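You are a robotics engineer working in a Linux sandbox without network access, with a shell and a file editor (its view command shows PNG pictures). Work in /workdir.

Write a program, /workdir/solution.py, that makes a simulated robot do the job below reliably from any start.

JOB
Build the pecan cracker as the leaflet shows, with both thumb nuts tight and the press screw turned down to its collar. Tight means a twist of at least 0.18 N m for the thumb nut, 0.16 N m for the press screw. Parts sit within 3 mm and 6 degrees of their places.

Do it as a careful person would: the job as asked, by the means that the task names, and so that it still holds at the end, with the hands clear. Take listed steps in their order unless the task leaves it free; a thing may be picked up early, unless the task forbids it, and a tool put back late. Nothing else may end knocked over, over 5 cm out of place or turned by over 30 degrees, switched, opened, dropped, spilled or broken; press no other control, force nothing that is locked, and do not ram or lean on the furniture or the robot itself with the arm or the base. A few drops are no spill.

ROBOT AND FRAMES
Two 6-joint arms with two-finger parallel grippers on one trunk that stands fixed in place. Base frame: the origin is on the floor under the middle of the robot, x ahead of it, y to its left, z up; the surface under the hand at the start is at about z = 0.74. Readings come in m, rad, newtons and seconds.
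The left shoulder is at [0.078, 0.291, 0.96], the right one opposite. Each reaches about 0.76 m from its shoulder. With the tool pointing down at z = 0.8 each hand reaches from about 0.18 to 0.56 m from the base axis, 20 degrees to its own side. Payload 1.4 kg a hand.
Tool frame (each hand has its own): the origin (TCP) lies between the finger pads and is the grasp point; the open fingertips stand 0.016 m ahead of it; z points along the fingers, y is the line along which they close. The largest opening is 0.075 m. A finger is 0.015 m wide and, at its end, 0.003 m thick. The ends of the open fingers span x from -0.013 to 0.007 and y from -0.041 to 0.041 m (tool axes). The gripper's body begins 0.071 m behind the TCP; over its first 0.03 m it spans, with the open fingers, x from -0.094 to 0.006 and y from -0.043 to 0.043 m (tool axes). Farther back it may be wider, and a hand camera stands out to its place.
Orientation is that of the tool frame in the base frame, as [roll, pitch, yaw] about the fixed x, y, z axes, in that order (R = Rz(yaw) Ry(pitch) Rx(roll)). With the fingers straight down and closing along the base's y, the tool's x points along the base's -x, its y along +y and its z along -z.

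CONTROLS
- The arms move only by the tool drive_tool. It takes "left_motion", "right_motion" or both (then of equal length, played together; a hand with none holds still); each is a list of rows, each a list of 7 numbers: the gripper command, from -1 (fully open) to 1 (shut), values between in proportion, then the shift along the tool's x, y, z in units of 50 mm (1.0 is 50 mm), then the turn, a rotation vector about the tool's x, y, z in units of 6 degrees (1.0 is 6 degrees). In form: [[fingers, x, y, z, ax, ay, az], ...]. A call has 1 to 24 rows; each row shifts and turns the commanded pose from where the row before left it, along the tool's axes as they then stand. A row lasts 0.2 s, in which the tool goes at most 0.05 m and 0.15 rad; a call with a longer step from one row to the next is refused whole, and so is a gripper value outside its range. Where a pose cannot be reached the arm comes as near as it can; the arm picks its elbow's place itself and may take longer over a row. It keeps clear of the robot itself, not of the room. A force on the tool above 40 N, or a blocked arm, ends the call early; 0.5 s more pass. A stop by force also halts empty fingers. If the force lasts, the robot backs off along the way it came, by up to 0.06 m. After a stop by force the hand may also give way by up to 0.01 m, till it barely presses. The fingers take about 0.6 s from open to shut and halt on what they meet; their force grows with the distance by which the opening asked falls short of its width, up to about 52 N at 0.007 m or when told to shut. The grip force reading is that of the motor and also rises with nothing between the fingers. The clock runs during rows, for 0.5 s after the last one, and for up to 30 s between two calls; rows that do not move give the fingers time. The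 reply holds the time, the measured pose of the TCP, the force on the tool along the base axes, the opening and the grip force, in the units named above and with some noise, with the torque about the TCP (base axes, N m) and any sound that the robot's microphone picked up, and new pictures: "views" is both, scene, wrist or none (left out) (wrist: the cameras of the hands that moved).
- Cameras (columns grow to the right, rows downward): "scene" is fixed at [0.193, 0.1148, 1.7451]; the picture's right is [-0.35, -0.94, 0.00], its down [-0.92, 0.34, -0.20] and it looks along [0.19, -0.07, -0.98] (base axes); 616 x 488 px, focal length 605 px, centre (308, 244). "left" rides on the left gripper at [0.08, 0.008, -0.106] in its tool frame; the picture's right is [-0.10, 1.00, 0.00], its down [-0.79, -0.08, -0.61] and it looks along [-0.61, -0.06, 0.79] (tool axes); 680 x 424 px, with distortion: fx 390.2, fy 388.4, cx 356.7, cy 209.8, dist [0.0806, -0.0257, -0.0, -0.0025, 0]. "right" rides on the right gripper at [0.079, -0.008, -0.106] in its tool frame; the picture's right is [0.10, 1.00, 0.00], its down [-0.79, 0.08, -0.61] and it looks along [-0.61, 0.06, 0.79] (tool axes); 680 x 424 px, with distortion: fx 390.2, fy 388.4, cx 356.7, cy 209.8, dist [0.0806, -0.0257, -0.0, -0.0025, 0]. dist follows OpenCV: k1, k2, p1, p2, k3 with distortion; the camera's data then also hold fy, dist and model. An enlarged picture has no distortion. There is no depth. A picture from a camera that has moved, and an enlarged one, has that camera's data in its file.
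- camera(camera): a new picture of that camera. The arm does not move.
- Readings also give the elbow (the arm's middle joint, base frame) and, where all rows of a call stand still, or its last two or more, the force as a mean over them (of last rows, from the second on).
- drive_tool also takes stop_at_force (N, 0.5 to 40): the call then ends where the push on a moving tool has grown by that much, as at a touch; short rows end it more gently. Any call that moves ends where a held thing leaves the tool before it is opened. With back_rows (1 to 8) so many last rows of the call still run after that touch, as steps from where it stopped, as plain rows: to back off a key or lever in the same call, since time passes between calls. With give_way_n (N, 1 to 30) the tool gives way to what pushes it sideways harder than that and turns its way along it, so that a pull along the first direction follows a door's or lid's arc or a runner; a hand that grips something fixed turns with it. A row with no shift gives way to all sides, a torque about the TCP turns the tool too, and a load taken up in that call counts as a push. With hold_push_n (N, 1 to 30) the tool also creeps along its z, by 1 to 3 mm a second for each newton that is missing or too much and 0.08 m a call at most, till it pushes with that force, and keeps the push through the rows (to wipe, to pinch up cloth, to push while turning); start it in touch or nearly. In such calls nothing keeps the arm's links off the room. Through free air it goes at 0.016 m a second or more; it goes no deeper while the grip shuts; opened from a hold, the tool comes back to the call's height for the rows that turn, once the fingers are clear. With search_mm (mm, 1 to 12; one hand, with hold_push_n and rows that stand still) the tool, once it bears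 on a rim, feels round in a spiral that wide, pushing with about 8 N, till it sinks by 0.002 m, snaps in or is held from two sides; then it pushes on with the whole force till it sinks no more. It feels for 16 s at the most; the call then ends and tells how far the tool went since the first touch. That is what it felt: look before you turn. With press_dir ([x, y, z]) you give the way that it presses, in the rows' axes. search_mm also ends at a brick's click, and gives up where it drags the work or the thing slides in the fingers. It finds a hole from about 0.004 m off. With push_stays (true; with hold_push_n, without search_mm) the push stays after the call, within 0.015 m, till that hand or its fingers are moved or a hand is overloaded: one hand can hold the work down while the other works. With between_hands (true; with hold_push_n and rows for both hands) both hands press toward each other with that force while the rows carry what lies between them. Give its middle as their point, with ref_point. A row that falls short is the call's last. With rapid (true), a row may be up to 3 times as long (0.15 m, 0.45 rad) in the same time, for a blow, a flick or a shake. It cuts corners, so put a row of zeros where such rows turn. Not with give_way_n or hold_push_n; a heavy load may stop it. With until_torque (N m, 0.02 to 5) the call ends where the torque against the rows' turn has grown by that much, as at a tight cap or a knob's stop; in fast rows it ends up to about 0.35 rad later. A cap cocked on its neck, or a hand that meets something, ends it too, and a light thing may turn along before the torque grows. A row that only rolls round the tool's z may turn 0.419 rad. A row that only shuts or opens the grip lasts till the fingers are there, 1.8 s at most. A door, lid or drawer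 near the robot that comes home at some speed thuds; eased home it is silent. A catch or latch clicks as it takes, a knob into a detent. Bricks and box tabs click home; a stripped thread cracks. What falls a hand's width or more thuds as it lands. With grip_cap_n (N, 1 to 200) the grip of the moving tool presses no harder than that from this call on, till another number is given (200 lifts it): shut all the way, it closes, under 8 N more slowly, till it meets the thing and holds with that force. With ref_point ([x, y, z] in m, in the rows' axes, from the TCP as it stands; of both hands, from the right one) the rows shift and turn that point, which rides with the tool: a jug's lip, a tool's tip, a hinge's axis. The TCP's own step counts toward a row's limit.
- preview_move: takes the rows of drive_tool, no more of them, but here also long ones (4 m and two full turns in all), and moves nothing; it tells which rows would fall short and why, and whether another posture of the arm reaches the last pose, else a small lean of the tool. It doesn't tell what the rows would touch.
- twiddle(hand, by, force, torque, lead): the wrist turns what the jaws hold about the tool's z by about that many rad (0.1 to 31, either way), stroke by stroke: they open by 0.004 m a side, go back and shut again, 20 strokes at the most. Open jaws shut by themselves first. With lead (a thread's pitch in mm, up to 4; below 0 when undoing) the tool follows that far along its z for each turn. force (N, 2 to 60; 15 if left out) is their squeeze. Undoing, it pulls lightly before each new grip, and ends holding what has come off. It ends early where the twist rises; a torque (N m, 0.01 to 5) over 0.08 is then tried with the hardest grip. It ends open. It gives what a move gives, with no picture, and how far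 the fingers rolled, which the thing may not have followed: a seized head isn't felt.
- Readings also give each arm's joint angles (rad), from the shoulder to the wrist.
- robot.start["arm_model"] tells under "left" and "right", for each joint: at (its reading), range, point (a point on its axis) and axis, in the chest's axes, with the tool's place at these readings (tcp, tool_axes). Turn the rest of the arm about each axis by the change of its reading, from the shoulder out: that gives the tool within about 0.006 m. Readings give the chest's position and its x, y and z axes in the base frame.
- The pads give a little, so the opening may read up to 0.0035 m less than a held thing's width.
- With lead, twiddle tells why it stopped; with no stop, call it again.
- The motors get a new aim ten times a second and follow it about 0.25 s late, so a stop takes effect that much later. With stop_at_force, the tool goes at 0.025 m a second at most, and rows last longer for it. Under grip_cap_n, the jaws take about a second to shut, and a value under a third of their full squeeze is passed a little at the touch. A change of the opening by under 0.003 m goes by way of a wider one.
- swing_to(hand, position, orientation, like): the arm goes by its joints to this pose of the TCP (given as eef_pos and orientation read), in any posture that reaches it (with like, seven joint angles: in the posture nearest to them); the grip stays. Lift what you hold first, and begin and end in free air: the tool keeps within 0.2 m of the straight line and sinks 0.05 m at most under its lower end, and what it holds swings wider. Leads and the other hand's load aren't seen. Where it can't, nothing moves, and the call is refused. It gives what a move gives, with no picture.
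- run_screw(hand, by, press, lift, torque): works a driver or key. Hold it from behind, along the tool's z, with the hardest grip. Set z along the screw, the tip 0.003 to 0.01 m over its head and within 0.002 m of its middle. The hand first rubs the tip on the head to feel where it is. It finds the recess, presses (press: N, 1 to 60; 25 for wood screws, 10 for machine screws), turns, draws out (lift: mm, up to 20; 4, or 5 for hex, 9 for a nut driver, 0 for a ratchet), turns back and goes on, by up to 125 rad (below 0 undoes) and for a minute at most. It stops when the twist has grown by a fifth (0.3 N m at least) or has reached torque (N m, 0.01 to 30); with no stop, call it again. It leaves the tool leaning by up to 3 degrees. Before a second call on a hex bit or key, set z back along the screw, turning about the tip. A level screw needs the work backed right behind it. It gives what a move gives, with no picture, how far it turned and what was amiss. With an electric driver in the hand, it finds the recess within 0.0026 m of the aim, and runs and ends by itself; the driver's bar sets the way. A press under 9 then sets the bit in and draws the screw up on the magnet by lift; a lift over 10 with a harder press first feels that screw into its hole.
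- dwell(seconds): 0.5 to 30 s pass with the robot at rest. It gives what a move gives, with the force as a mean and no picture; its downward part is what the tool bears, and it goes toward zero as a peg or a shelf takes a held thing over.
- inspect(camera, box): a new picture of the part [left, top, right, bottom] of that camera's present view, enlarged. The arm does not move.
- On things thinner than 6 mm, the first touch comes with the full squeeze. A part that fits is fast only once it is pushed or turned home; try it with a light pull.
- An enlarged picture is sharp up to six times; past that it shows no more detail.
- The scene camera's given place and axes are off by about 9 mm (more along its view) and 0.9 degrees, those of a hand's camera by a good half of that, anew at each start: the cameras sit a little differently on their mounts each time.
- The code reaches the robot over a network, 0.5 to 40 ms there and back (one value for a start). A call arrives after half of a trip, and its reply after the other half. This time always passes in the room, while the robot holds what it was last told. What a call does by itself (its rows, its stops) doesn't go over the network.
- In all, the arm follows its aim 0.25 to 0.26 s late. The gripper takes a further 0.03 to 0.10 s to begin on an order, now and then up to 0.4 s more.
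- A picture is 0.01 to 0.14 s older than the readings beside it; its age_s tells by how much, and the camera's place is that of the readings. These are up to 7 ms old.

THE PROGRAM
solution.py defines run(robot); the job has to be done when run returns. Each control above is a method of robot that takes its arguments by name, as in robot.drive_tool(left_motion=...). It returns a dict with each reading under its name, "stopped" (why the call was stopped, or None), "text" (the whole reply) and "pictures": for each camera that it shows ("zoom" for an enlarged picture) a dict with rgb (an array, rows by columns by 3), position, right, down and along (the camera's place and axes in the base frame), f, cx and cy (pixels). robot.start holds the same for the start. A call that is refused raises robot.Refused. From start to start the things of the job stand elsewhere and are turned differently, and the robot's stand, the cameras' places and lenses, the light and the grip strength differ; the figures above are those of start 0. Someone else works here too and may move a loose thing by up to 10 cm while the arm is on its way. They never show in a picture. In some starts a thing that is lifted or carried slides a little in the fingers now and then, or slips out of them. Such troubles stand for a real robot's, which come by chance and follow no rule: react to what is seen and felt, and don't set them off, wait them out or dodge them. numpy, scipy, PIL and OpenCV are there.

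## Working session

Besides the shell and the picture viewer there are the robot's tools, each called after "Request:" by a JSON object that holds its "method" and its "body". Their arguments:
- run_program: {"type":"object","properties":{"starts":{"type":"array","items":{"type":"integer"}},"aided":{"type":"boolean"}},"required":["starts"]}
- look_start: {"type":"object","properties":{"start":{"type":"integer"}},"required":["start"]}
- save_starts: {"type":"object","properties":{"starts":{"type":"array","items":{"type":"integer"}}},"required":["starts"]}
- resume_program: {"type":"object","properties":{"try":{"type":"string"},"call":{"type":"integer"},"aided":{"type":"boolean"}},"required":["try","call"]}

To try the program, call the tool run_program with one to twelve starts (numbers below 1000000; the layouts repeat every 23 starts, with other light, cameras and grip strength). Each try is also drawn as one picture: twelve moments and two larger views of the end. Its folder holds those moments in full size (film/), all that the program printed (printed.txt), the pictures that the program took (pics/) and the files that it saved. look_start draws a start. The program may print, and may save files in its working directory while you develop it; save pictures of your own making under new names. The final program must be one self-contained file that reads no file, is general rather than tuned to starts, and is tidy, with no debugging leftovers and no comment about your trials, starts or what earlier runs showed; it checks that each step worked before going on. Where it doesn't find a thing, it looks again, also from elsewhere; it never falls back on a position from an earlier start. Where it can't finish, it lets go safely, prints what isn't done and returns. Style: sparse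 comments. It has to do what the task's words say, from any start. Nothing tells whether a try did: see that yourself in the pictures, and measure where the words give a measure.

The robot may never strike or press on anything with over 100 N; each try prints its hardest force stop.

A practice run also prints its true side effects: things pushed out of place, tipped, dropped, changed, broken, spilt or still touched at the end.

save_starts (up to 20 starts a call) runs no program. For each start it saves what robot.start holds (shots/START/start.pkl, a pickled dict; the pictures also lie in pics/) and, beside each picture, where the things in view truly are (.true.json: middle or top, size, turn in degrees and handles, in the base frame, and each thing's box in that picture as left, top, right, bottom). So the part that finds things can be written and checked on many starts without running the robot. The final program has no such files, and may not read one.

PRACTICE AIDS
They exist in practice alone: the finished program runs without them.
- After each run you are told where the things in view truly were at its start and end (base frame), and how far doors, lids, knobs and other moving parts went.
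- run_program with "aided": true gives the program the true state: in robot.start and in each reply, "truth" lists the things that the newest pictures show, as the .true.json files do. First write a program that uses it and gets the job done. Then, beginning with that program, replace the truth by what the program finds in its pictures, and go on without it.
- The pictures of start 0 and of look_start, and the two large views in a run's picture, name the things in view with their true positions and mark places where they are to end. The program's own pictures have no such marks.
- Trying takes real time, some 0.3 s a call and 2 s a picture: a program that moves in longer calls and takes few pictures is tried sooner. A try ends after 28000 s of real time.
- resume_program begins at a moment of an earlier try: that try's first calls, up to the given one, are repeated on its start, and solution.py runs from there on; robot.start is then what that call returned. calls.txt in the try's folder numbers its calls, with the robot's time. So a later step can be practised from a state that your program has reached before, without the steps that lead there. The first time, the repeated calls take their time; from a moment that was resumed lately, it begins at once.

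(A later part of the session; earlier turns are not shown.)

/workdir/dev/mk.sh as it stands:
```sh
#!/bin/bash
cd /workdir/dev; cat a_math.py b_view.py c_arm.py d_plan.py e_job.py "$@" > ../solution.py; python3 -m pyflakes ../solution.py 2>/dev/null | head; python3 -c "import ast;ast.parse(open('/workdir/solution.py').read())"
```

```bash
cd /workdir/runs; grep -E "settle|sink|trace|feel_way|insert|TROUBLE|STOP" 046_start21/trace.txt | sed -E 's/ +/ /g; s/lag \[[^]]*\]//' | cut -c1-150
```

```text
 149 insert Grip(2.0 left p14 take-68 put-114 sw0) 0
 166 settle 1.6 [-0.21 0.49 -0.14 0.41 0.3 -0.33]
 168 settle 1.7 [-0.31 0.67 -0.49 0.47 0.34 0.07]
 169 settle 1.5 [-0.5 0.42 -0.31 0.46 0.3 0. ]
 170 sink [ -0.67 0.13 108.9 0.32 1.19] h-113  F [-2.6, 2.6, -1.2] T [0.07, -0.01, 0.01] w 27.5/54.9
 171 trace 12 True [ -1.03 0.07 104.53 0.05 -0.07] h-113  F [3.6, -2.4, 15.1] T [0.33, 0.23, -0.11] w 27.5/55.0
 172 trace 2 True [ 1.77 0.54 92.1 0.36 0.44] h-114  F [-6.6, 3.7, -2.7] T [-0.02, -0.04, 0.18] w 27.5/55.0
 173 trace 2 True [ 0.57 -0.32 90.31 -0.02 -0.19] h-114  F [5.7, -4.0, 3.7] T [0.11, -0.02, -0.13] w 27.5/54.8
 175 insert Grip(2.0 left p14 take-68 put-114 sw0) 0
 191 settle 1.3 [-0.23 0.05 -0.88 0.46 0.33 0.06]
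 193 settle 1.3 [ 0.07 0.23 0.82 0.38 0.14 -0.05]
 194 settle 1.1 [ 0.06 0.14 0.74 0.38 0.14 -0.05]
 195 sink [ -0.82 0.46 110.21 0.37 1.11] h-113  F [-2.1, 1.6, -1.9] T [-0.02, 0.04, 0.02] w 27.5/54.9
 196 trace 12 True [ -1.15 0.32 104.35 0.12 0.08] h-113  F [2.8, -3.4, 15.9] T [0.45, 0.41, -0.1] w 27.5/54.9
 197 trace 2 True [ 0.07 0.68 105.25 0.16 -0.19] h-114  F [-2.9, 1.2, 6.8] T [0.37, 0.35, 0.09] w 27.5/55.0
 198 trace 2 True [ -2.88 -0.34 104.92 0.12 0.34] h-114  F [3.9, -3.0, 10.5] T [0.14, 0.09, -0.18] w 27.5/54.6
 199 trace 2 True [ 1.19 -1.34 91.88 -0. 0.26] h-113  F [0.8, 1.3, 1.3] T [0.06, 0.05, -0.16] w 27.5/54.8
 200 trace 2 True [ 0.83 -0.25 90.46 -0. -0.25] h-113  F [5.9, -7.3, 4.6] T [0.32, 0.28, 0.12] w 27.5/55.1
 202 insert Grip(2.0 left p14 take-68 put-114 sw0) 0
 218 settle 2.1 [-0.24 0.75 -0.86 0.58 0.39 -0.35]
 220 settle 1.1 [0.16 0.22 0.06 0.44 0.28 0.07]
 221 settle 1.0 [0.05 0.19 0.05 0.45 0.29 0.07]
 222 sink [ -0.88 0.48 109.49 0.36 1.31] h-113  F [-2.5, 2.5, -1.6] T [0.07, 0.0, 0.01] w 27.5/55.4
 223 trace 12 True [ -1.16 0.15 104.59 0.07 -0.03] h-113  F [2.8, -1.7, 15.4] T [0.47, 0.39, -0.03] w 27.5/55.1
 224 trace 2 True [ 1.8 0.08 93.57 0.27 0.37] h-114  F [-7.3, 3.9, -1.9] T [-0.01, 0.04, 0.13] w 27.5/55.2
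 225 trace 3 True [-0.5 -1.07 89.81 0.01 0.24] h-114  F [6.1, -3.7, 5.7] T [0.28, 0.28, -0.18] w 27.5/55.4
 227 insert Grip(2.0 left p14 take-68 put-114 sw0) 0
 242 settle 1.0 [ 0.25 0.12 0.86 -0.04 0.07 -0.13]
 243 settle 1.2 [ 0.17 0.37 0.73 0.01 0.09 -0.13]
 244 sink [ -0.78 0.66 111.08 0.11 0.76] h-113  F [-2.9, 2.0, -1.1] T [0.03, 0.03, -0.01] w 27.5/54.6
 245 trace 12 True [ -1.03 0.69 104.27 -0.01 0. ] h-113  F [2.1, -2.6, 15.3] T [0.39, 0.41, -0.19] w 27.5/54.9
 246 trace 2 True [ 0.34 0.3 105.33 -0.09 -0.29] h-114  F [-6.3, 4.3, 3.0] T [0.22, 0.27, 0.12] w 27.5/54.8
 247 trace 2 True [ -2.31 0.03 103.37 0.26 0.08] h-114  F [2.2, -1.1, 7.1] T [-0.25, -0.35, -0.15] w 27.5/55.3
 248 trace 2 True [ 0.63 -1.78 104.07 -0.28 -0.4 ] h-113  F [-6.7, 8.7, 2.2] T [-0.07, -0.35, -0.24] w 27.5/54.7
 249 trace 2 True [-1.02 2.09 95.02 0.65 0.81] h-113  F [-7.5, 1.9, -2.4] T [-0.05, 0.03, 0.25] w 27.5/54.5
 250 trace 4 True [-1. -0.76 89.73 0.06 0.5 ] h-113  F [3.2, -2.1, 6.6] T [0.26, 0.15, -0.1] w 27.5/54.7
 252 insert Grip(2.0 left p14 take-68 put-114 sw0) 0
 268 settle 1.3 [ 0.3 -0.03 1.2 0.3 0.21 -0. ]
 270 settle 1.2 [-0.18 -0.11 0.72 0.24 0.42 -0.04]
 271 settle 1.4 [-0.3 -0.3 0.7 0.23 0.43 -0.04]
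 272 sink [ -0.79 -0.26 110.54 0.08 1.2 ] h-113  F [-1.3, 1.2, -0.4] T [0.02, 0.06, 0.03] w 27.5/54.5
 273 trace 12 True [ -0.82 0.56 104.6 0.08 -0.19] h-113  F [3.5, -2.8, 15.2] T [0.41, 0.44, -0.16] w 27.5/54.6
 274 trace 2 True [ 1.78 0.31 97.59 0.14 -0.12] h-114  F [-6.1, 2.9, -3.0] T [0.03, -0.02, 0.17] w 27.5/55.5
 275 trace 5 True [-0.3 -1.19 90.31 0.01 0.04] h-113  F [-0.3, 0.1, 6.5] T [-0.04, -0.08, -0.07] w 27.5/55.0
```

```bash
cd /workdir/dev; ./mk.sh x_dev.py
```

```text
(no output)
```

Request:
{"method": "run_program", "body": {"starts": [31,33,23,24,27,28]}}

```text
start 31: the program ran to its end; ended at 1357 s after 813 calls; force stops 0; side effects: none; picture: runs/047_start31/film.png
truly, at the start (base frame, m): cracker base middle [0.505, 0.047, 0.798], turned -53.0 degrees; anvil cup middle [0.453, 0.41, 0.753], turned 97.0 degrees; cracker bridge middle [0.504, 0.312, 0.752], turned 1.0 degrees; thumb nut middle [0.272, -0.235, 0.748], turned 123.0 degrees; thumb nut middle [0.373, -0.032, 0.748], turned 140.0 degrees; press screw middle [0.343, -0.102, 0.777], turned 148.0 degrees; oak block middle [0.393, -0.124, 0.76], turned -81.0 degrees
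truly, at the end (base frame, m): cracker base middle [0.469, 0.077, 0.798], turned -51.0 degrees; anvil cup middle [0.468, 0.077, 0.771], turned 31.0 degrees; cracker bridge middle [0.469, 0.077, 0.843], turned -51.0 degrees; thumb nut middle [0.507, 0.031, 0.855], turned -149.0 degrees; thumb nut middle [0.431, 0.124, 0.855], turned 146.0 degrees; press screw middle [0.469, 0.077, 0.857], turned -109.0 degrees; berry sprig middle [0.538, 0.706, 0.786], turned -90.0 degrees; oak block middle [0.393, -0.124, 0.76], turned -81.0 degrees

start 33: the program ran to its end; ended at 1785 s after 1161 calls; force stops 0; side effects: none; picture: runs/047_start33/film.png
truly, at the start (base frame, m): cracker base middle [0.51, 0.033, 0.798], turned 155.0 degrees; anvil cup middle [0.333, 0.142, 0.753], turned -158.0 degrees; cracker bridge middle [0.461, 0.231, 0.752], turned -130.0 degrees; thumb nut middle [0.239, -0.118, 0.748], turned 75.0 degrees; thumb nut middle [0.309, -0.062, 0.748], turned 56.0 degrees; press screw middle [0.55, -0.095, 0.777], turned 111.0 degrees; oak block middle [0.455, -0.14, 0.76], turned -90.0 degrees
truly, at the end (base frame, m): cracker base middle [0.477, 0.049, 0.798], turned 154.0 degrees; cracker bridge middle [0.477, 0.049, 0.843], turned 154.0 degrees; thumb nut middle [0.531, 0.022, 0.855], turned 163.0 degrees; thumb nut middle [0.423, 0.075, 0.855], turned 158.0 degrees; press screw middle [0.477, 0.049, 0.857], turned -121.0 degrees; oak block middle [0.455, -0.14, 0.76], turned -90.0 degrees
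Setback: the anvil cup is not where it was

start 23: the program ran to its end; ended at 1390 s after 822 calls; force stops 0; side effects: none; picture: runs/047_start23/film.png
truly, at the start (base frame, m): cracker base middle [0.471, 0.098, 0.798], turned -101.0 degrees; anvil cup middle [0.337, 0.141, 0.753], turned 105.0 degrees; cracker bridge middle [0.448, 0.326, 0.752], turned 106.0 degrees; thumb nut middle [0.237, -0.135, 0.748], turned -167.0 degrees; thumb nut middle [0.29, -0.171, 0.748], turned -50.0 degrees; press screw middle [0.28, -0.006, 0.777], turned 147.0 degrees; oak block middle [0.405, -0.19, 0.76], turned -90.0 degrees; cracker leaflet middle [0.709, 0.162, 0.873], turned -96.0 degrees; whole pecan middle [0.668, -0.179, 0.755], turned -4.0 degrees; whole pecan middle [0.689, -0.181, 0.754], turned 2.0 degrees; whole pecan middle [0.674, -0.231, 0.754], turned 177.0 degrees
truly, at the end (base frame, m): cracker base middle [0.471, 0.098, 0.798], turned -101.0 degrees; anvil cup middle [0.47, 0.098, 0.771], turned 43.0 degrees; cracker bridge middle [0.471, 0.098, 0.843], turned 79.0 degrees; thumb nut middle [0.459, 0.039, 0.855], turned -39.0 degrees; thumb nut middle [0.482, 0.157, 0.855], turned 60.0 degrees; press screw middle [0.471, 0.098, 0.857], turned -123.0 degrees; oak block middle [0.405, -0.19, 0.76], turned -90.0 degrees
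Setback: the left arm was stopped in row 10 (left hand): the held thing left the tool; the commanded pose is now the measured one
Setback: the anvil cup does not slide home
Setback: the bridge is not where it was
Setback: the left arm was stopped in row 8 (left hand): the held thing left the tool; the commanded pose is now the measured one

start 24: the program ran to its end; ended at 1492 s after 996 calls; force stops 0; side effects: none; picture: runs/047_start24/film.png
truly, at the start (base frame, m): cracker base middle [0.429, 0.037, 0.798], turned -81.0 degrees; anvil cup middle [0.264, 0.042, 0.753], turned -116.0 degrees; cracker bridge middle [0.369, 0.296, 0.752], turned 139.0 degrees; thumb nut middle [0.294, -0.026, 0.748], turned -89.0 degrees; thumb nut middle [0.322, -0.232, 0.748], turned 67.0 degrees; press screw middle [0.602, -0.138, 0.777], turned 137.0 degrees; oak block middle [0.455, -0.24, 0.76], turned -90.0 degrees; cracker leaflet middle [0.655, 0.138, 0.873], turned -98.0 degrees
truly, at the end (base frame, m): cracker base middle [0.427, 0.036, 0.798], turned -83.0 degrees; anvil cup middle [0.427, 0.036, 0.771], turned -29.0 degrees; cracker bridge middle [0.428, 0.035, 0.843], turned 98.0 degrees; thumb nut middle [0.42, 0.095, 0.855], turned 22.0 degrees; thumb nut middle [0.435, -0.024, 0.855], turned 116.0 degrees; press screw middle [0.428, 0.035, 0.857], turned -168.0 degrees; oak block middle [0.455, -0.24, 0.76], turned -90.0 degrees; berry sprig middle [0.538, 0.656, 0.786], turned -90.0 degrees; gilded pecan sprig middle [0.612, 0.656, 0.786], turned -90.0 degrees
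Setback: the press screw does not come tight

start 27: the program ran to its end; ended at 1351 s after 820 calls; force stops 0; side effects: none; picture: runs/047_start27/film.png
truly, at the start (base frame, m): cracker base middle [0.467, 0.049, 0.798], turned 50.0 degrees; anvil cup middle [0.317, 0.085, 0.753], turned 41.0 degrees; cracker bridge middle [0.392, 0.349, 0.752], turned 2.0 degrees; thumb nut middle [0.294, -0.161, 0.748], turned 122.0 degrees; thumb nut middle [0.303, 0.008, 0.748], turned 111.0 degrees; press screw middle [0.587, -0.167, 0.777], turned 9.0 degrees; oak block middle [0.455, -0.19, 0.76], turned -90.0 degrees
truly, at the end (base frame, m): cracker base middle [0.467, 0.049, 0.798], turned 49.0 degrees; cracker bridge middle [0.467, 0.049, 0.843], turned -131.0 degrees; thumb nut middle [0.506, 0.095, 0.855], turned -134.0 degrees; thumb nut middle [0.428, 0.004, 0.855], turned -131.0 degrees; press screw middle [0.467, 0.049, 0.857], turned 119.0 degrees; oak block middle [0.455, -0.19, 0.76], turned -90.0 degrees

start 28: the program ran to its end; ended at 1222 s after 737 calls; force stops 0; side effects: none; picture: runs/047_start28/film.png
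truly, at the start (base frame, m): cracker base middle [0.395, -0.087, 0.798], turned 80.0 degrees; anvil cup middle [0.25, -0.007, 0.753], turned 28.0 degrees; cracker bridge middle [0.346, 0.166, 0.752], turned -17.0 degrees; thumb nut middle [0.218, -0.071, 0.748], turned 73.0 degrees; thumb nut middle [0.499, -0.059, 0.748], turned 92.0 degrees; press screw middle [0.458, -0.339, 0.777], turned 47.0 degrees; oak block middle [0.405, -0.24, 0.76], turned -90.0 degrees; whole pecan middle [0.668, -0.229, 0.755], turned -4.0 degrees; whole pecan middle [0.674, -0.281, 0.754], turned 177.0 degrees; whole pecan middle [0.689, -0.231, 0.754], turned 2.0 degrees; whole pecan middle [0.698, -0.281, 0.754], turned 177.0 degrees; whole pecan middle [0.712, -0.231, 0.754], turned 3.0 degrees; square dish middle [0.705, -0.255, 0.754], turned -90.0 degrees; cracker leaflet middle [0.714, 0.05, 0.873], turned -75.0 degrees; whole pecan middle [0.721, -0.279, 0.754], turned -177.0 degrees; whole pecan middle [0.735, -0.229, 0.754], turned -3.0 degrees
truly, at the end (base frame, m): cracker base middle [0.395, -0.087, 0.798], turned 80.0 degrees; anvil cup middle [0.394, -0.087, 0.771], turned -58.0 degrees; cracker bridge middle [0.395, -0.088, 0.843], turned -100.0 degrees; thumb nut middle [0.406, -0.028, 0.855], turned 100.0 degrees; thumb nut middle [0.384, -0.146, 0.855], turned 104.0 degrees; press screw middle [0.395, -0.088, 0.857], turned -158.0 degrees; oak block middle [0.405, -0.24, 0.76], turned -90.0 degrees; berry sprig middle [0.488, 0.656, 0.786], turned -90.0 degrees; gilded pecan sprig middle [0.562, 0.656, 0.786], turned -90.0 degrees
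```

```bash
cd /workdir/runs; for s in 31 33 23 24 27 28; do echo == $s; grep -E "TROUBLE|REFUSED|draw_near|mount|pull |plan|END|feel_way" 047_start$s/trace.txt | sed -E 's/ +/ /g; s/lag \[[^]]*\]//' | cut -c1-170; grep -E "inspect model \[ *0\. +0\. +18" 047_start$s/trace.txt; done
```

```text
== 31
 2 mount Cup 0
 71 draw_near
 78 plan Grip(3.2 left p28 take-43 put-43 sw0),-0.060,. [-36.58 34.09 0. ]
 114 plan Grip(5.9 left p21 take16 put-49 sw0)
 165 mount Bridge 0
 174 plan Grip(2.3 left p14 take82 put30 sw0)
 220 mount Nut -0.060
 228 plan Grip(7.6 left p0 take42 put74 sw180)
 271 plan Grip(3.4 left p14 take64 put64 sw180)
 366 STOPPED drive_tool stopped in row 12 (left hand): the torque grew by the amount asked; the commanded pose is now the measured one
 375 pull True [0.27, 0.42]
 380 mount Nut 0.060
 389 plan Grip(6.7 left p28 take-79 put28 sw120)
 437 plan Grip(6.0 left p28 take28 put28 sw120)
 489 STOPPED drive_tool stopped in row 4 (left hand): the torque grew by the amount asked; the commanded pose is now the measured one
 501 pull False [0.08, 0.12, 0.13, 0.08, 0.1]
 591 STOPPED drive_tool stopped in row 5 (left hand): the torque grew by the amount asked; the commanded pose is now the measured one
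 601 pull True [0.37, 0.4]
 606 mount Screw 0
 615 plan Grip(4.5 left p28 take298 put41 sw150)
 659 plan Grip(3.1 left p14 take61 put61 sw180)
 752 STOPPED drive_tool stopped in row 9 (left hand): the torque grew by the amount asked; the commanded pose is now the measured one
 765 pull False [0.11, 0.09, 0.14, 0.11, 0.14]
 778 STOPPED drive_tool stopped in row 9 (left hand): the torque grew by the amount asked; the commanded pose is now the measured one
 792 pull False [0.14, 0.09, 0.15, 0.09, 0.13]
 805 pull True [0.32, 0.49]
 813 END 1356.8 cpu 35.488472618
 165    inspect model [ 0.  0. 18.] seen [ 0.54 -0.79 14.98 -0.4   0.12  0.  ]
== 33
 2 mount Cup 0
 71 draw_near
 79 plan Grip(5.1 left p28 take-25 put-25 sw0),-0.060,. [-45.43 20.89 0. ]
 114 plan Grip(6.8 right p28 take59 put60 sw0)
 120 TROUBLE the anvil cup is not where it was
 123 mount Cup 0
 137 plan Grip(6.9 left p28 take-34 put-41 sw0)
 182 mount Bridge 0
 189 plan Grip(2.4 left p21 take-9 put-85 sw0)
 237 mount Nut -0.060
 245 plan Grip(4.1 left p14 take-66 put58 sw180)
 290 plan Grip(3.5 left p14 take58 put58 sw180)
 371 STOPPED drive_tool stopped in row 6 (left hand): the torque grew by the amount asked; the commanded pose is now the measured one
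 384 pull False [0.08, 0.12, 0.11, 0.13, 0.12]
 405 STOPPED drive_tool stopped in row 8 (left hand): the torque grew by the amount asked; the commanded pose is now the measured one
 414 pull True [0.24, 0.45]
 419 mount Nut 0.060
 429 plan Grip(9.1 left p35 take-97 put20 sw90)
 433 plan Grip(0.5 right p-16 take55 put55 sw0)
 479 plan Grip(8.6 left p35 take-72 put20 sw90)
 522 plan Grip(8.4 left p35 take20 put20 sw90)
 627 STOPPED drive_tool stopped in row 4 (left hand): the torque grew by the amount asked; the commanded pose is now the measured one
 640 pull False [0.07, 0.07, 0.13, 0.08, 0.13]
 653 STOPPED drive_tool stopped in row 3 (left hand): the torque grew by the amount asked; the commanded pose is now the measured one
 667 pull False [0.1, 0.11, 0.11, 0.09, 0.13]
 678 STOPPED drive_tool stopped in row 4 (left hand): the torque grew by the amount asked; the commanded pose is now the measured one
 692 pull False [0.05, 0.12, 0.1, 0.13, 0.14]
 722 STOPPED drive_tool stopped in row 4 (left hand): the torque grew by the amount asked; the commanded pose is now the measured one
 735 pull False [0.1, 0.11, 0.09, 0.11, 0.09]
 741 STOPPED drive_tool stopped in row 5 (left hand): the torque grew by the amount asked; the commanded pose is now the measured one
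 753 pull False [0.11, 0.09, 0.07, 0.13, 0.09]
 777 pull True [0.48]
 782 mount Screw 0
 794 plan Grip(9.9 right p41 take21 put80 sw90)
 795 plan Grip(1.2 right p32 take23 put23 sw0)
 835 plan Grip(4.8 left p28 take266 put29 sw120)
 879 plan Grip(4.2 left p28 take29 put29 sw120)
 918 STOPPED drive_tool stopped in row 4 (left hand): the torque grew by the amount asked; the commanded pose is now the measured one
 931 pull False [0.12, 0.08, 0.08, 0.11, 0.12]
 941 STOPPED drive_tool stopped in row 4 (left hand): the torque grew by the amount asked; the commanded pose is now the measured one
 953 pull False [0.09, 0.12, 0.12, 0.15, 0.16]
 965 STOPPED drive_tool stopped in row 4 (left hand): the torque grew by the amount asked; the commanded pose is now the measured one
 978 pull False [0.14, 0.11, 0.11, 0.09, 0.13]
 991 STOPPED drive_tool stopped in row 4 (left hand): the torque grew by the amount asked; the commanded pose is now the measured one
1006 pull False [0.09, 0.13, 0.11, 0.09, 0.16]
1025 STOPPED drive_tool stopped in row 4 (left hand): the torque grew by the amount asked; the commanded pose is now the measured one
1038 pull False [0.05, 0.1, 0.16, 0.14, 0.12]
1048 STOPPED drive_tool stopped in row 5 (left hand): the torque grew by the amount asked; the commanded pose is now the measured one
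1060 pull False [0.16, 0.12, 0.09, 0.1, 0.1]
1096 STOPPED drive_tool stopped in row 4 (left hand): the torque grew by the amount asked; the commanded pose is now the measured one
1110 pull False [0.09, 0.11, 0.11, 0.1, 0.07]
1122 STOPPED drive_tool stopped in row 4 (left hand): the torque grew by the amount asked; the commanded pose is now the measured one
1135 pull False [0.09, 0.08, 0.12, 0.12, 0.1]
1152 pull True [0.35, 0.36, 0.38, 0.37, 0.64]
1161 END 1784.5 cpu 55.141519814000006
 182    inspect model [ 0.  0. 18.] seen [ 1.31 -0.31 15.94 -0.3   0.14  0.  ]
== 23
 2 mount Cup 0
 80 plan Grip(6.3 left p21 take-50 put-16 sw0)
 106 TROUBLE the left arm was stopped in row 10 (left hand): the held thing left the tool; the commanded pose is now the measured one
 109 mount Cup 0
 125 plan Grip(8.7 left p21 take64 put-16 sw0)
 168 feel_way_in [ 0.18 -1.66 22.31 -2.46 -6.53] h-16  F [-1.2, 0.6, 1.3] T [-0.02, 0.02, 0.01] w 26.7/52.0
 168 TROUBLE the anvil cup does not slide home
 170 mount Cup 0
 198 mount Bridge 0
 205 plan Grip(1.5 left p21 take14 put-12 sw0)
 210 TROUBLE the bridge is not where it was
 213 mount Bridge 0
 225 plan Grip(1.7 left p21 take17 put350 sw0)
 270 mount Nut -0.060
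 277 plan Grip(5.3 left p21 take-54 put37 sw150)
 291 TROUBLE the left arm was stopped in row 8 (left hand): the held thing left the tool; the commanded pose is now the measured one
 294 mount Nut -0.060
 301 plan Grip(5.4 left p14 take-88 put57 sw180)
 337 feel_way_in [-60.5 -1.06 114.35 0.15 0.96] h58  F [-1.6, 1.1, 0.8] T [0.06, 0.0, 0.04] w 26.1/50.9
 345 plan Grip(4.0 left p14 take57 put57 sw180)
 371 STOPPED drive_tool stopped in row 4 (left hand): the torque grew by the amount asked; the commanded pose is now the measured one
 383 pull False [0.04, 0.07, 0.07, 0.09, 0.07]
 435 STOPPED drive_tool stopped in row 5 (left hand): the torque grew by the amount asked; the commanded pose is now the measured one
 448 pull False [0.1, 0.09, 0.11, 0.09, 0.09]
 479 pull True [0.28, 0.44]
 484 mount Nut 0.060
 498 plan Grip(4.2 left p21 take-54 put71 sw180)
 540 plan Grip(3.3 left p14 take71 put71 sw180)
 594 STOPPED drive_tool stopped in row 6 (left hand): the torque grew by the amount asked; the commanded pose is now the measured one
 606 pull False [0.09, 0.11, 0.14, 0.08, 0.07]
 650 pull True [0.28, 0.34, 0.39, 0.35, 0.41]
 655 mount Screw 0
 664 plan Grip(4.1 left p21 take297 put24 sw120)
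 703 plan Grip(3.4 left p7 take64 put64 sw180)
 805 STOPPED drive_tool stopped in row 15 (left hand): the torque grew by the amount asked; the commanded pose is now the measured one
 814 pull True [0.29, 0.4]
 822 END 1390.3 cpu 53.165848331999996
 198    inspect model [ 0.  0. 18.] seen [-0.3  -0.41 15.36  0.12  0.17  0.  ]
== 24
 2 mount Cup 0
 84 plan Grip(6.4 left p7 take-72 put15 sw0)
 132 mount Bridge 0
 139 plan Grip(1.7 left p14 take41 put0 sw0)
 186 mount Nut -0.060
 194 plan Grip(3.8 left p14 take-75 put61 sw180)
 234 plan Grip(3.3 left p14 take61 put61 sw180)
 262 STOPPED drive_tool stopped in row 6 (left hand): the torque grew by the amount asked; the commanded pose is now the measured one
 274 pull False [0.12, 0.1, 0.09, 0.06, 0.09]
 302 STOPPED drive_tool stopped in row 5 (left hand): the torque grew by the amount asked; the commanded pose is now the measured one
 315 pull False [0.12, 0.07, 0.08, 0.1, 0.08]
 354 STOPPED drive_tool stopped in row 24 (left hand): the torque grew by the amount asked; the commanded pose is now the measured one
 363 pull True [0.27, 0.43]
 368 mount Nut 0.060
 377 plan Grip(4.2 right p14 take55 put127 sw180)
 426 plan Grip(4.0 right p14 take127 put127 sw180)
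 450 STOPPED drive_tool stopped in row 6 (right hand): the torque grew by the amount asked; the commanded pose is now the measured one
 463 pull False [0.06, 0.08, 0.07, 0.09, 0.1]
 468 STOPPED drive_tool stopped in row 5 (right hand): the torque grew by the amount asked; the commanded pose is now the measured one
 481 pull False [0.07, 0.09, 0.03, 0.12, 0.11]
 561 STOPPED drive_tool stopped in row 24 (right hand): the torque grew by the amount asked; the commanded pose is now the measured one
 570 pull True [0.25, 0.48]
 575 mount Screw 0
 583 plan Grip(6.4 right p28 take407 put103 sw120)
 635 plan Grip(2.9 left p14 take55 put55 sw180)
 674 STOPPED drive_tool stopped in row 8 (left hand): the torque grew by the amount asked; the commanded pose is now the measured one
 686 pull False [0.16, 0.08, 0.12, 0.14, 0.09]
 694 STOPPED drive_tool stopped in row 20 (left hand): the torque grew by the amount asked; the commanded pose is now the measured one
 708 pull False [0.1, 0.13, 0.08, 0.11, 0.08]
 721 STOPPED drive_tool stopped in row 5 (left hand): the torque grew by the amount asked; the commanded pose is now the measured one
 733 pull False [0.08, 0.16, 0.1, 0.12, 0.1]
 738 STOPPED drive_tool stopped in row 5 (left hand): the torque grew by the amount asked; the commanded pose is now the measured one
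 751 pull False [0.15, 0.12, 0.12, 0.1, 0.1]
 764 STOPPED drive_tool stopped in row 8 (left hand): the torque grew by the amount asked; the commanded pose is now the measured one
 777 pull False [0.11, 0.12, 0.07, 0.07, 0.13]
 782 STOPPED drive_tool stopped in row 5 (left hand): the torque grew by the amount asked; the commanded pose is now the measured one
 794 pull False [0.1, 0.11, 0.1, 0.12, 0.08]
 808 STOPPED drive_tool stopped in row 4 (left hand): the torque grew by the amount asked; the commanded pose is now the measured one
 820 pull False [0.09, 0.08, 0.09, 0.09, 0.11]
 825 STOPPED drive_tool stopped in row 5 (left hand): the torque grew by the amount asked; the commanded pose is now the measured one
 837 pull False [0.11, 0.1, 0.14, 0.15, 0.14]
 847 STOPPED drive_tool stopped in row 6 (left hand): the torque grew by the amount asked; the commanded pose is now the measured one
 859 pull False [0.11, 0.15, 0.16, 0.1, 0.13]
 872 STOPPED drive_tool stopped in row 5 (left hand): the torque grew by the amount asked; the commanded pose is now the measured one
 884 pull False [0.11, 0.12, 0.11, 0.13, 0.11]
 897 STOPPED drive_tool stopped in row 6 (left hand): the torque grew by the amount asked; the commanded pose is now the measured one
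 900 TROUBLE the press screw does not come tight
 903 mount Screw 0
 904 plan Grip(3.2 left p21 take55 put55 sw180)
 917 STOPPED drive_tool stopped in row 5 (left hand): the torque grew by the amount asked; the commanded pose is now the measured one
 929 pull False [0.09, 0.09, 0.11, 0.14, 0.12]
 939 STOPPED drive_tool stopped in row 5 (left hand): the torque grew by the amount asked; the commanded pose is now the measured one
 953 pull False [0.12, 0.08, 0.1, 0.08, 0.11]
 960 STOPPED drive_tool stopped in row 4 (left hand): the torque grew by the amount asked; the commanded pose is now the measured one
 973 pull False [0.11, 0.11, 0.12, 0.16, 0.11]
 988 pull True [0.21, 0.38, 0.71]
 996 END 1491.8 cpu 40.726972086
 132    inspect model [ 0.  0. 18.] seen [-0.41  0.55 15.44 -0.29 -0.34  0.  ]
== 27
 2 mount Cup 0
 80 plan Grip(6.2 right p21 take67 put51 sw0)
 127 mount Bridge 0
 137 plan Grip(1.8 left p21 take90 put318 sw0)
 189 mount Nut -0.060
 196 plan Grip(4.1 left p14 take-80 put52 sw180)
 237 plan Grip(3.5 left p14 take52 put52 sw180)
 270 STOPPED drive_tool stopped in row 6 (left hand): the torque grew by the amount asked; the commanded pose is now the measured one
 282 pull False [0.05, 0.09, 0.08, 0.1, 0.11]
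 362 pull True [0.24, 0.34, 0.33, 0.37, 0.4]
 367 mount Nut 0.060
 376 plan Grip(4.9 left p21 take-73 put56 sw150)
 417 plan Grip(4.6 left p21 take56 put56 sw150)
 446 STOPPED drive_tool stopped in row 5 (left hand): the torque grew by the amount asked; the commanded pose is now the measured one
 459 pull False [0.08, 0.05, 0.12, 0.05, 0.14]
 539 STOPPED drive_tool stopped in row 4 (left hand): the torque grew by the amount asked; the commanded pose is now the measured one
 552 pull False [0.1, 0.08, 0.07, 0.11, 0.11]
 577 pull True [0.24, 0.45]
 582 mount Screw 0
 593 plan Grip(9.3 right p41 take40 put91 sw90)
 594 plan Grip(0.6 right p32 take15 put15 sw0)
 635 plan Grip(4.4 left p21 take-41 put29 sw120)
 681 plan Grip(3.8 left p21 take19 put19 sw120)
 811 pull True [0.18, 0.44]
 820 END 1350.6 cpu 39.298049514
 122    inspect model [ 0.  0. 18.] seen [ 7.69  0.3  14.34  0.07  0.16 -0.  ]
 127    inspect model [ 0.  0. 18.] seen [ 1.11 -1.45 15.04 -0.12  0.2   0.  ]
== 28
 2 mount Cup 0
 81 plan Grip(6.4 right p14 take76 put-8 sw0)
 128 mount Bridge 0
 135 plan Grip(2.1 right p21 take68 put-15 sw0)
 179 mount Nut -0.060
 186 plan Grip(5.2 right p14 take78 put115 sw180)
 227 plan Grip(3.3 right p14 take115 put115 sw180)
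 264 STOPPED drive_tool stopped in row 9 (right hand): the torque grew by the amount asked; the commanded pose is now the measured one
 276 pull False [0.04, 0.13, 0.11, 0.08, 0.08]
 347 pull True [0.24, 0.38, 0.59]
 352 mount Nut 0.060
 359 plan Grip(6.4 right p0 take65 put107 sw180)
 406 plan Grip(3.6 right p14 take127 put127 sw180)
 444 STOPPED drive_tool stopped in row 6 (right hand): the torque grew by the amount asked; the commanded pose is now the measured one
 457 pull False [0.08, 0.12, 0.05, 0.1, 0.12]
 526 pull True [0.24, 0.41]
 531 mount Screw 0
 540 plan Grip(2.6 right p14 take316 put112 sw180)
 578 plan Grip(2.2 right p14 take112 put112 sw180)
 632 STOPPED drive_tool stopped in row 6 (right hand): the torque grew by the amount asked; the commanded pose is now the measured one
 644 pull False [0.12, 0.13, 0.1, 0.09, 0.1]
 655 STOPPED drive_tool stopped in row 5 (right hand): the torque grew by the amount asked; the commanded pose is now the measured one
 667 pull False [0.05, 0.06, 0.04, 0.1, 0.11]
 699 STOPPED drive_tool stopped in row 5 (right hand): the torque grew by the amount asked; the commanded pose is now the measured one
 711 pull False [0.1, 0.09, 0.07, 0.1, 0.11]
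 728 pull True [0.31, 0.35, 0.32, 0.55]
 737 END 1221.6 cpu 34.160317317
 128    inspect model [ 0.  0. 18.] seen [ 0.19 -0.67 15.3   0.23 -0.46  0.  ]
```

```bash
cd /workdir/runs; awk '$1>=620 && $1<=996' 047_start24/trace.txt | grep -v "STOPPED\|exam" | sed -E 's/ +/ /g' | cut -c1-200 | head -170
```

```text
 621 settle 1.7 [-0.37 0.18 -0.22 -0.42 -0.4 2.94]
 622 sight right 1.00/21 True n1 [-0.79 0.1 -0.91 0.02 -0.02 0.08] 
 622 settle 1.7 [-0.46 0.16 -0.11 -0.41 -0.39 2.94]
 623 sink [ 1.53 -1.1 109.22 -1.34 -0.42] h106 lag [-0.08 1.34 -0.3 0.06 -0.41 -0.04] F [-4.2, -2.2, -0.9] T [-0.04, -0.01, 0.01] w 45.6/59.1
 624 trace 13 True [ 3.05 -0.39 89.85 -0.7 -0.06] h103 lag [-0.19 -1.38 1.83 -1.18 -0.78 0.24] F [8.9, 6.0, 4.0] T [-0.44, 0.24, 0.04] w 45.6/58.6
 624 start_thread right T[424. 39. 905.] . 2.094
 625 trace 15 True [ -1.83 -5.95 163.27] h-15 lag [ 0.56 2.88 -0.16 1.2 0.7 1.57] F [-4.1, -6.0, 2.8] T [-0.14, 0.39, 0.13] w 45.6/58.8
 627 let_go right
 630 KEPT 630
 630 tighten Screw[ 0. 0. 89.] 0
 635 plan Grip(2.9 left p14 take55 put55 sw180)
 636 overlook left . 0.955
 640 sight left 0.92/84 True n1 [1.6 0.67 1.09 0.01 0. 0.03] 
 644 sight left 1.00/34 True n1 [ 0.06 -0.31 0.18 0. 0.02 -0.07] 
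 645 inspect model [ 0. 0. 89.] seen [ 0.44 -1.3 90.82 0.18 0.5 65.34]
 647 settle 0.6 [-0.23 -0.13 0.48 -0.6 0.11 0.18]
 648 shut 16 0.0463 15.5
 650 trace 21 True [ -1.96 1.28 164.21] h-125 lag [ 0.3 2.28 -0.83 1.68 -1.3 -1.27] F [-4.7, 5.5, 1.5] T [0.15, 0.19, 0.08] w 46.3/15.7
 653 sight left 0.90/42 True n1 [ 0.69 -0.91 0.24 0.04 -0.04 -0.05] 
 654 inspect model [ 0.44 -1.3 90.11] seen [ -0.52 1.36 89.81 0.16 -0.16 -45.19]
 657 settle 0.4 [ 0.04 -0.44 -0. -0.34 -0.05 0.16]
 658 shut 16 0.0466 14.7
 660 trace 22 True [ -1.95 1.62 162.82] h-125 lag [ 0.16 2.26 -0.9 1.46 -0.88 -1.17] F [-5.7, 5.6, 1.5] T [0.18, 0.18, 0.1] w 46.6/15.3
 666 settle 0.9 [-0.03 -0.69 0.59 -0.32 0.36 -1.22]
 667 shut 16 0.0461 14.8
 668 trace 22 True [ -2.41 2.11 162.03] h-124 lag [ 0.07 1.51 0.39 0.39 -0.78 -1.43] F [-7.8, 4.4, 1.1] T [0.11, -0.07, 0.06] w 46.2/15.5
 672 settle 0.5 [-0.23 0.39 -0.4 0.15 -0.06 -0.24]
 673 shut 16 0.0463 15.0
 675 trace 23 False [ -0.28 -0.95 162.83] h20 lag [ 0.07 -0.44 0.08 -0.37 -0.14 -0.84] F [1.7, -2.3, 0.6] T [0.19, 0.12, 0.08] w 46.3/15.0
 678 sight left 0.93/54 True n1 [-1.14 0.09 -1.18 0.01 0.02 0.04] 
 679 inspect model [-0.52 1.36 88.16] seen [ 0.11 -0.33 86.94 -0.04 0.34 -79.99]
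 680 settle 1.1 [ 1.01 0.47 0.69 -0.15 -0.32 -0.22]
 681 shut 200 0.0456 58.8
 686 pull False [0.16, 0.08, 0.12, 0.14, 0.09]
 689 sight left 0.92/60 True n1 [ 0.03 -0.8 -0.72 0.02 0.04 -0.09] 
 690 inspect model [ 0.11 -0.33 86.92] seen [ 0.35 -0.79 87.3 -0.06 0.02 -85.44]
 692 settle 0.5 [ 0.06 -0.37 0.13 -0.43 -0.14 -0.26]
 693 shut 16 0.0461 16.3
 695 trace 18 False [ -1.35 2.49 161.35] h-123 lag [ 0.08 -0.35 -0.02 -0.14 -0.01 -0.37] F [-0.7, 0.2, 0.0] T [-0.17, -0.23, -0.02] w 46.1/16.4
 698 sight left 0.89/47 True n1 [-0.06 0.5 -0.18 0.02 0.01 -0.01] 
 699 inspect model [ 0.35 -0.79 86.73] seen [ -0.43 1.35 87.11 -0.23 -0.2 137.77]
 702 settle 1.0 [ 0.46 0.11 1.08 -0.14 -0.32 -0.19]
 703 shut 200 0.0458 59.2
 708 pull False [0.1, 0.13, 0.08, 0.11, 0.08]
 711 settle 0.3 [-0.15 0.28 -0.18 0.05 -0. -0.06]
 712 shut 16 0.0464 9.9
 714 trace 22 True [ -0.83 0.87 161.03] h-125 lag [ 0.13 1.01 -0.7 0.51 -0.51 -0.96] F [-6.5, 4.7, -2.0] T [0.11, 0.08, 0.07] w 46.4/9.8
 719 settle 1.0 [ 0.8 -0.79 0.59 0. -0.2 0.16]
 720 shut 16 0.0464 15.5
 722 trace 23 False [ 0.75 -0.52 161.36] h44 lag [ 0.02 -0.46 0.19 -0.53 -0.1 -1.48] F [1.4, -0.2, -0.5] T [0.13, 0.01, 0.12] w 46.4/14.8
 725 sight left 0.96/51 True n1 [-0.05 0.29 -0.41 0.03 -0.02 -0.02] 
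 726 inspect model [-0.43 1.35 86.31] seen [ 0.76 -0.61 85.58 -0.01 0.09 -55.48]
 727 settle 0.9 [ 0.04 1.08 -0.27 -0.16 -0.13 -0.07]
 728 shut 200 0.0457 58.1
 733 pull False [0.08, 0.16, 0.1, 0.12, 0.1]
 736 settle 1.0 [ 0.23 1.06 -0.49 0.1 -0.02 0.15]
 737 shut 16 0.0464 15.6
 739 trace 21 False [ 1.08 -2.56 160.47] h29 lag [-0.08 -0.44 0.14 -0.51 -0.19 -1.37] F [3.1, -3.1, 0.6] T [0.1, 0.05, 0.13] w 46.2/15.8
 742 sight left 0.95/59 True n1 [-0.38 -0.49 -0.57 0.03 -0.04 0.01] 
 743 inspect model [ 0.76 -0.61 85.52] seen [ 0.75 -0.79 85.55 -0.04 -0.07 -10.52]
 745 settle 1.0 [-0.24 -0.26 1.09 -0.43 0.06 0.58]
 746 shut 200 0.046 58.9
 751 pull False [0.15, 0.12, 0.12, 0.1, 0.1]
 754 settle 1.0 [-0.18 1.16 -0.26 0.08 0.21 -0.15]
 755 shut 16 0.0464 16.5
 756 trace 19 True [ -1.97 1.64 158.47] h-125 lag [ 0.07 1.02 -0.95 0.9 -0.98 -1.15] F [-8.2, 5.4, 0.3] T [0.01, -0.15, 0.08] w 46.4/16.5
 759 sight left 0.94/50 True n1 [ 0.73 0.18 0.1 0.04 -0.03 0.05] 
 760 inspect model [ 0.75 -0.79 84.91] seen [ -0.38 1.56 85.47 0.5 0.11 -164.6 ]
 762 settle 1.0 [-0.12 -0.1 -1.16 -0.1 0.06 0.14]
 763 shut 16 0.0462 14.9
 765 trace 23 False [ -0.23 -0.25 159.32] h25 lag [ 0.06 -0.4 0.05 -0.36 -0.11 -0.85] F [0.4, -1.7, 0.6] T [0.2, 0.13, 0.1] w 46.2/15.7
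 768 sight left 0.93/58 True n1 [-1.06 0.18 -0.79 0.01 0.02 -0. ] 
 769 inspect model [-0.38 1.56 85.35] seen [ 0.74 -0.98 84.74 -0.27 0.25 165.38]
 771 settle 0.6 [-0.05 -0.19 0.55 -0.39 0.16 0.65]
 772 shut 200 0.0455 58.7
 777 pull False [0.11, 0.12, 0.07, 0.07, 0.13]
 780 settle 0.5 [-0.08 0.63 -0.11 -0.05 0.12 0.15]
 781 shut 16 0.0462 15.8
 783 trace 18 False [ 0.56 -2.84 160. ] h10 lag [-0.07 -0.42 0.09 -0.44 -0.31 -1.59] F [2.1, -3.8, 1.1] T [0.13, 0.03, 0.1] w 46.2/15.7
 786 sight left 0.94/66 True n1 [ 0.03 -0.75 -0.81 0.02 -0.01 -0.13] 
 787 inspect model [ 0.74 -0.98 84.67] seen [ 0.51 -0.98 84.76 0.28 -0.41 -149.93]
 788 settle 0.9 [ 0.83 0.31 0.45 -0.14 -0.36 0.06]
 789 shut 200 0.0456 58.9
 794 pull False [0.1, 0.11, 0.1, 0.12, 0.08]
 797 sight left 0.95/63 True n1 [-0.2 -0.82 -0.61 0.02 0.01 0.1 ] 
 798 inspect model [ 0.51 -0.98 84.74] seen [ 0.41 -0.84 84.65 -0.11 -0.26 -95.53]
 800 settle 0.6 [-0.37 -0.05 0.14 -0.21 0.39 -1.24]
 801 shut 16 0.0463 16.2
 802 trace 16 True [ -2.27 2.48 159.02] h-125 lag [ 0.3 1.55 -1.51 1.56 -1.18 -1.31] F [-6.2, 4.7, 0.6] T [0.27, 0.28, 0.08] w 46.3/16.3
 806 settle 0.8 [-0.58 0.62 0.22 -0. 0.1 -0. ]
 807 shut 16 0.0463 14.3
 809 trace 23 False [ 2.12 -1.66 159.73] h51 lag [ 0.04 -0.38 0.07 -0.27 0. -0.84] F [2.1, -1.5, 0.6] T [0.21, 0.32, 0.11] w 46.3/15.1
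 812 sight left 0.98/53 True n1 [ 0.28 0.29 -0.15 0.03 0.01 -0.15] 
 813 inspect model [ 0.41 -0.84 84.09] seen [ 1.3 -1.07 84.15 0.03 -0.6 -169.75]
 814 settle 0.9 [-0.63 0.58 0.53 0. 0.05 0.06]
 815 shut 200 0.0458 58.8
 820 pull False [0.09, 0.08, 0.09, 0.09, 0.11]
 823 settle 0.1 [ 0.02 0.01 0.09 0.01 -0.07 0.12]
 824 shut 16 0.0461 15.9
 826 trace 21 False [ 1.69 -3.36 159.86] h33 lag [-0.02 -0.41 0.09 -0.36 -0.01 -0.71] F [1.3, -2.9, -0.2] T [0.29, 0.2, 0.09] w 46.1/16.2
 829 sight left 0.92/64 True n1 [-0.58 0.61 -0.36 -0. -0.02 0.03] 
 830 inspect model [ 1.3 -1.07 84.08] seen [ 0.98 -0.82 83.92 -0.16 0.1 173. ]
 831 settle 0.7 [-0.55 0.03 -0.61 0.07 -0.15 -0.15]
 832 shut 200 0.0457 59.7
 837 pull False [0.11, 0.1, 0.14, 0.15, 0.14]
 840 settle 0.6 [-0.23 0.63 -0.39 0.14 0.08 -0.09]
 841 shut 16 0.0461 15.9
 842 trace 19 True [ -1.84 1.99 157.54] h-125 lag [-0.03 1.08 -0.89 0.85 -1.34 -1.05] F [-8.5, 5.9, -0.3] T [0.04, -0.14, 0.09] w 46.1/16.4
 845 settle 0.4 [ 0.41 -0.25 -0.11 -0.04 0.04 -0.25]
 846 shut 16 0.0462 15.0
 848 trace 23 False [ 1.54 -1.87 158.39] h39 lag [ 0.02 -0.43 0.1 -0.39 -0.05 -0.76] F [0.8, -0.8, -0.7] T [0.22, 0.23, 0.04] w 46.2/15.3
 851 sight left 0.95/57 True n1 [-0.03 0.33 -0.3 0.02 0.02 -0.05] 
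 852 inspect model [ 0.98 -0.82 83.19] seen [ 1.03 -0.71 83.01 -0.13 -0.01 118.6 ]
 853 settle 1.1 [-0.49 0.74 -1.12 0.04 -0.05 -0.01]
 854 shut 200 0.0456 58.7
 859 pull False [0.11, 0.15, 0.16, 0.1, 0.13]
 862 sight left 0.94/64 True n1 [-0.71 0.47 -0.16 0. -0.01 0.21] 
 863 inspect model [ 1.03 -0.71 82.99] seen [ 0.9 -0.86 83.15 0. 0.07 173.01]
 864 settle 0.3 [ 0.22 -0.18 -0.09 -0.02 -0.08 0.06]
 865 shut 16 0.046 15.7
 866 trace 20 True [ -1.54 1.54 156.5 ] h-125 lag [-0.04 1.18 -1.12 1.13 -0.98 -1.42] F [-6.2, 4.4, 0.9] T [0.07, -0.1, 0.11] w 46.0/16.3
 870 settle 0.8 [-0.87 0.2 -0.27 -0.05 0.15 0.2 ]
 871 shut 16 0.0461 14.7
 873 trace 23 False [ 2.14 -1.97 157.75] h46 lag [-0.02 -0.4 0.08 -0.36 -0.07 -1.2 ] F [1.8, -2.6, -0.6] T [0.14, 0.13, 0.09] w 46.1/14.9
 876 sight left 0.98/55 True n1 [ 0.64 -0.33 -0.06 0.03 0.02 -0.04] 
 877 inspect model [ 0.9 -0.86 82.45] seen [ 1.28 -1.15 82.54 -0.14 0.12 65.39]
 878 settle 0.7 [-0.25 0.49 -0.63 -0.36 -0.07 -0.1 ]
 879 shut 200 0.0458 59.2
 884 pull False [0.11, 0.12, 0.11, 0.13, 0.11]
 887 settle 0.5 [ 0.42 0.34 -0.11 -0.03 0.01 0.07]
 888 shut 16 0.0462 16.5
 889 trace 21 True [ -1.32 1.01 156.52] h-125 lag [ 0.09 1.18 -0.97 0.81 -0.95 -0.86] F [-7.2, 5.1, 0.5] T [-0.05, -0.17, 0.09] w 46.2/15.9
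 892 sight left 0.90/51 True n1 [ 1. -0.73 -0.01 0.03 -0.02 -0.03] 
 893 inspect model [ 1.28 -1.15 81.83] seen [ -0.16 1.25 82. 0.12 -0.35 -44.57]
 895 settle 1.1 [-0.81 0.61 -0.91 0.06 0.14 -0.01]
 896 shut 16 0.0463 15.6
 898 trace 23 False [ 0.32 -1.09 156.63] h37 lag [ 0.05 -0.42 0.12 -0.38 -0.05 -0.62] F [2.3, -1.8, 0.9] T [0.19, 0.26, 0.07] w 46.1/15.2
 900 TROUBLE the press screw does not come tight
 900 recover left True
 903 recover right True
 903 mount Screw 0
 903 KEPT 903
 903 tighten Screw[-0.16 1.25 81.92] 0
 904 plan Grip(3.2 left p21 take55 put55 sw180)
 905 overlook left . 0.955
 909 sight left 0.89/93 True n1 [-1.66 -0.36 -0.74 -0.05 0.06 0.09] 
 913 sight left 1.00/16 True n1 [ 1.15 1.01 0.07 0.01 0. -0.04] 
 914 inspect model [-0.16 1.25 81.92] seen [ 0.39 -1.35 81.95 -0.04 0.05 -62.84]
 915 settle 0.8 [-0.76 -0.43 0.33 -0.16 0.13 0.03]
 916 shut 16 0.0464 16.0
 918 trace 20 False [ 2.1 -5.45 157.08] h28 lag [ 0.09 -0.45 0.19 -0.39 -0.09 -0.89] F [2.7, -2.6, 0.9] T [0.1, 0.04, 0.13] w 46.2/17.0
 921 sight left 0.90/39 True n1 [ 0.38 -0.95 -0.3 0.01 -0.01 0.04] 
 922 inspect model [ 0.39 -1.35 81.91] seen [ 0.37 -0.82 81.24 -0.2 0.38 -73.32]
 923 settle 1.0 [-0.57 0.22 -1.03 -0.14 0.11 -0. ]
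 924 shut 200 0.0458 58.2
 929 pull False [0.09, 0.09, 0.11, 0.14, 0.12]
 932 settle 0.8 [-0.32 0.36 -0.93 -0. 0.09 -0.23]
 933 shut 16 0.0463 9.6
 934 trace 18 True [ -4.13 3.31 155.12] h-125 lag [-0.31 1.75 -1.93 1.97 -1.72 -1.7 ] F [-7.5, 4.0, 0.9] T [0.23, 0.06, 0.11] w 46.3/9.7
 937 settle 0.9 [-0.67 0.25 -0.77 0.13 0.17 -0.76]
 938 shut 16 0.0462 15.5
 940 trace 23 False [ 2.52 -2.67 156.45] h46 lag [-0.01 -0.58 0.43 -0.78 -0.04 -1.41] F [2.2, -2.6, -0.4] T [-0.02, -0.05, 0.11] w 46.2/14.8
 943 sight left 0.93/40 True n1 [0.22 0.31 0.16 0.04 0.01 0.15] 
 944 inspect model [ 0.37 -0.82 80.57] seen [ 1.41 -1.34 80.97 -0.22 0.2 125.73]
 947 settle 0.6 [-0.4 0.44 0.12 -0.47 0.16 0.31]
 948 shut 200 0.0459 58.3
 953 pull False [0.12, 0.08, 0.1, 0.08, 0.11]
 956 sight left 0.91/43 True n1 [-0.6 0.71 0.12 0.01 -0. 0.1 ] 
 957 inspect model [ 1.41 -1.34 80.95] seen [ 1.35 -1.16 80.83 0.04 -0.1 -179.58]
 958 settle 1.0 [-0.82 0.84 0.2 -0.02 0.05 0.2 ]
```

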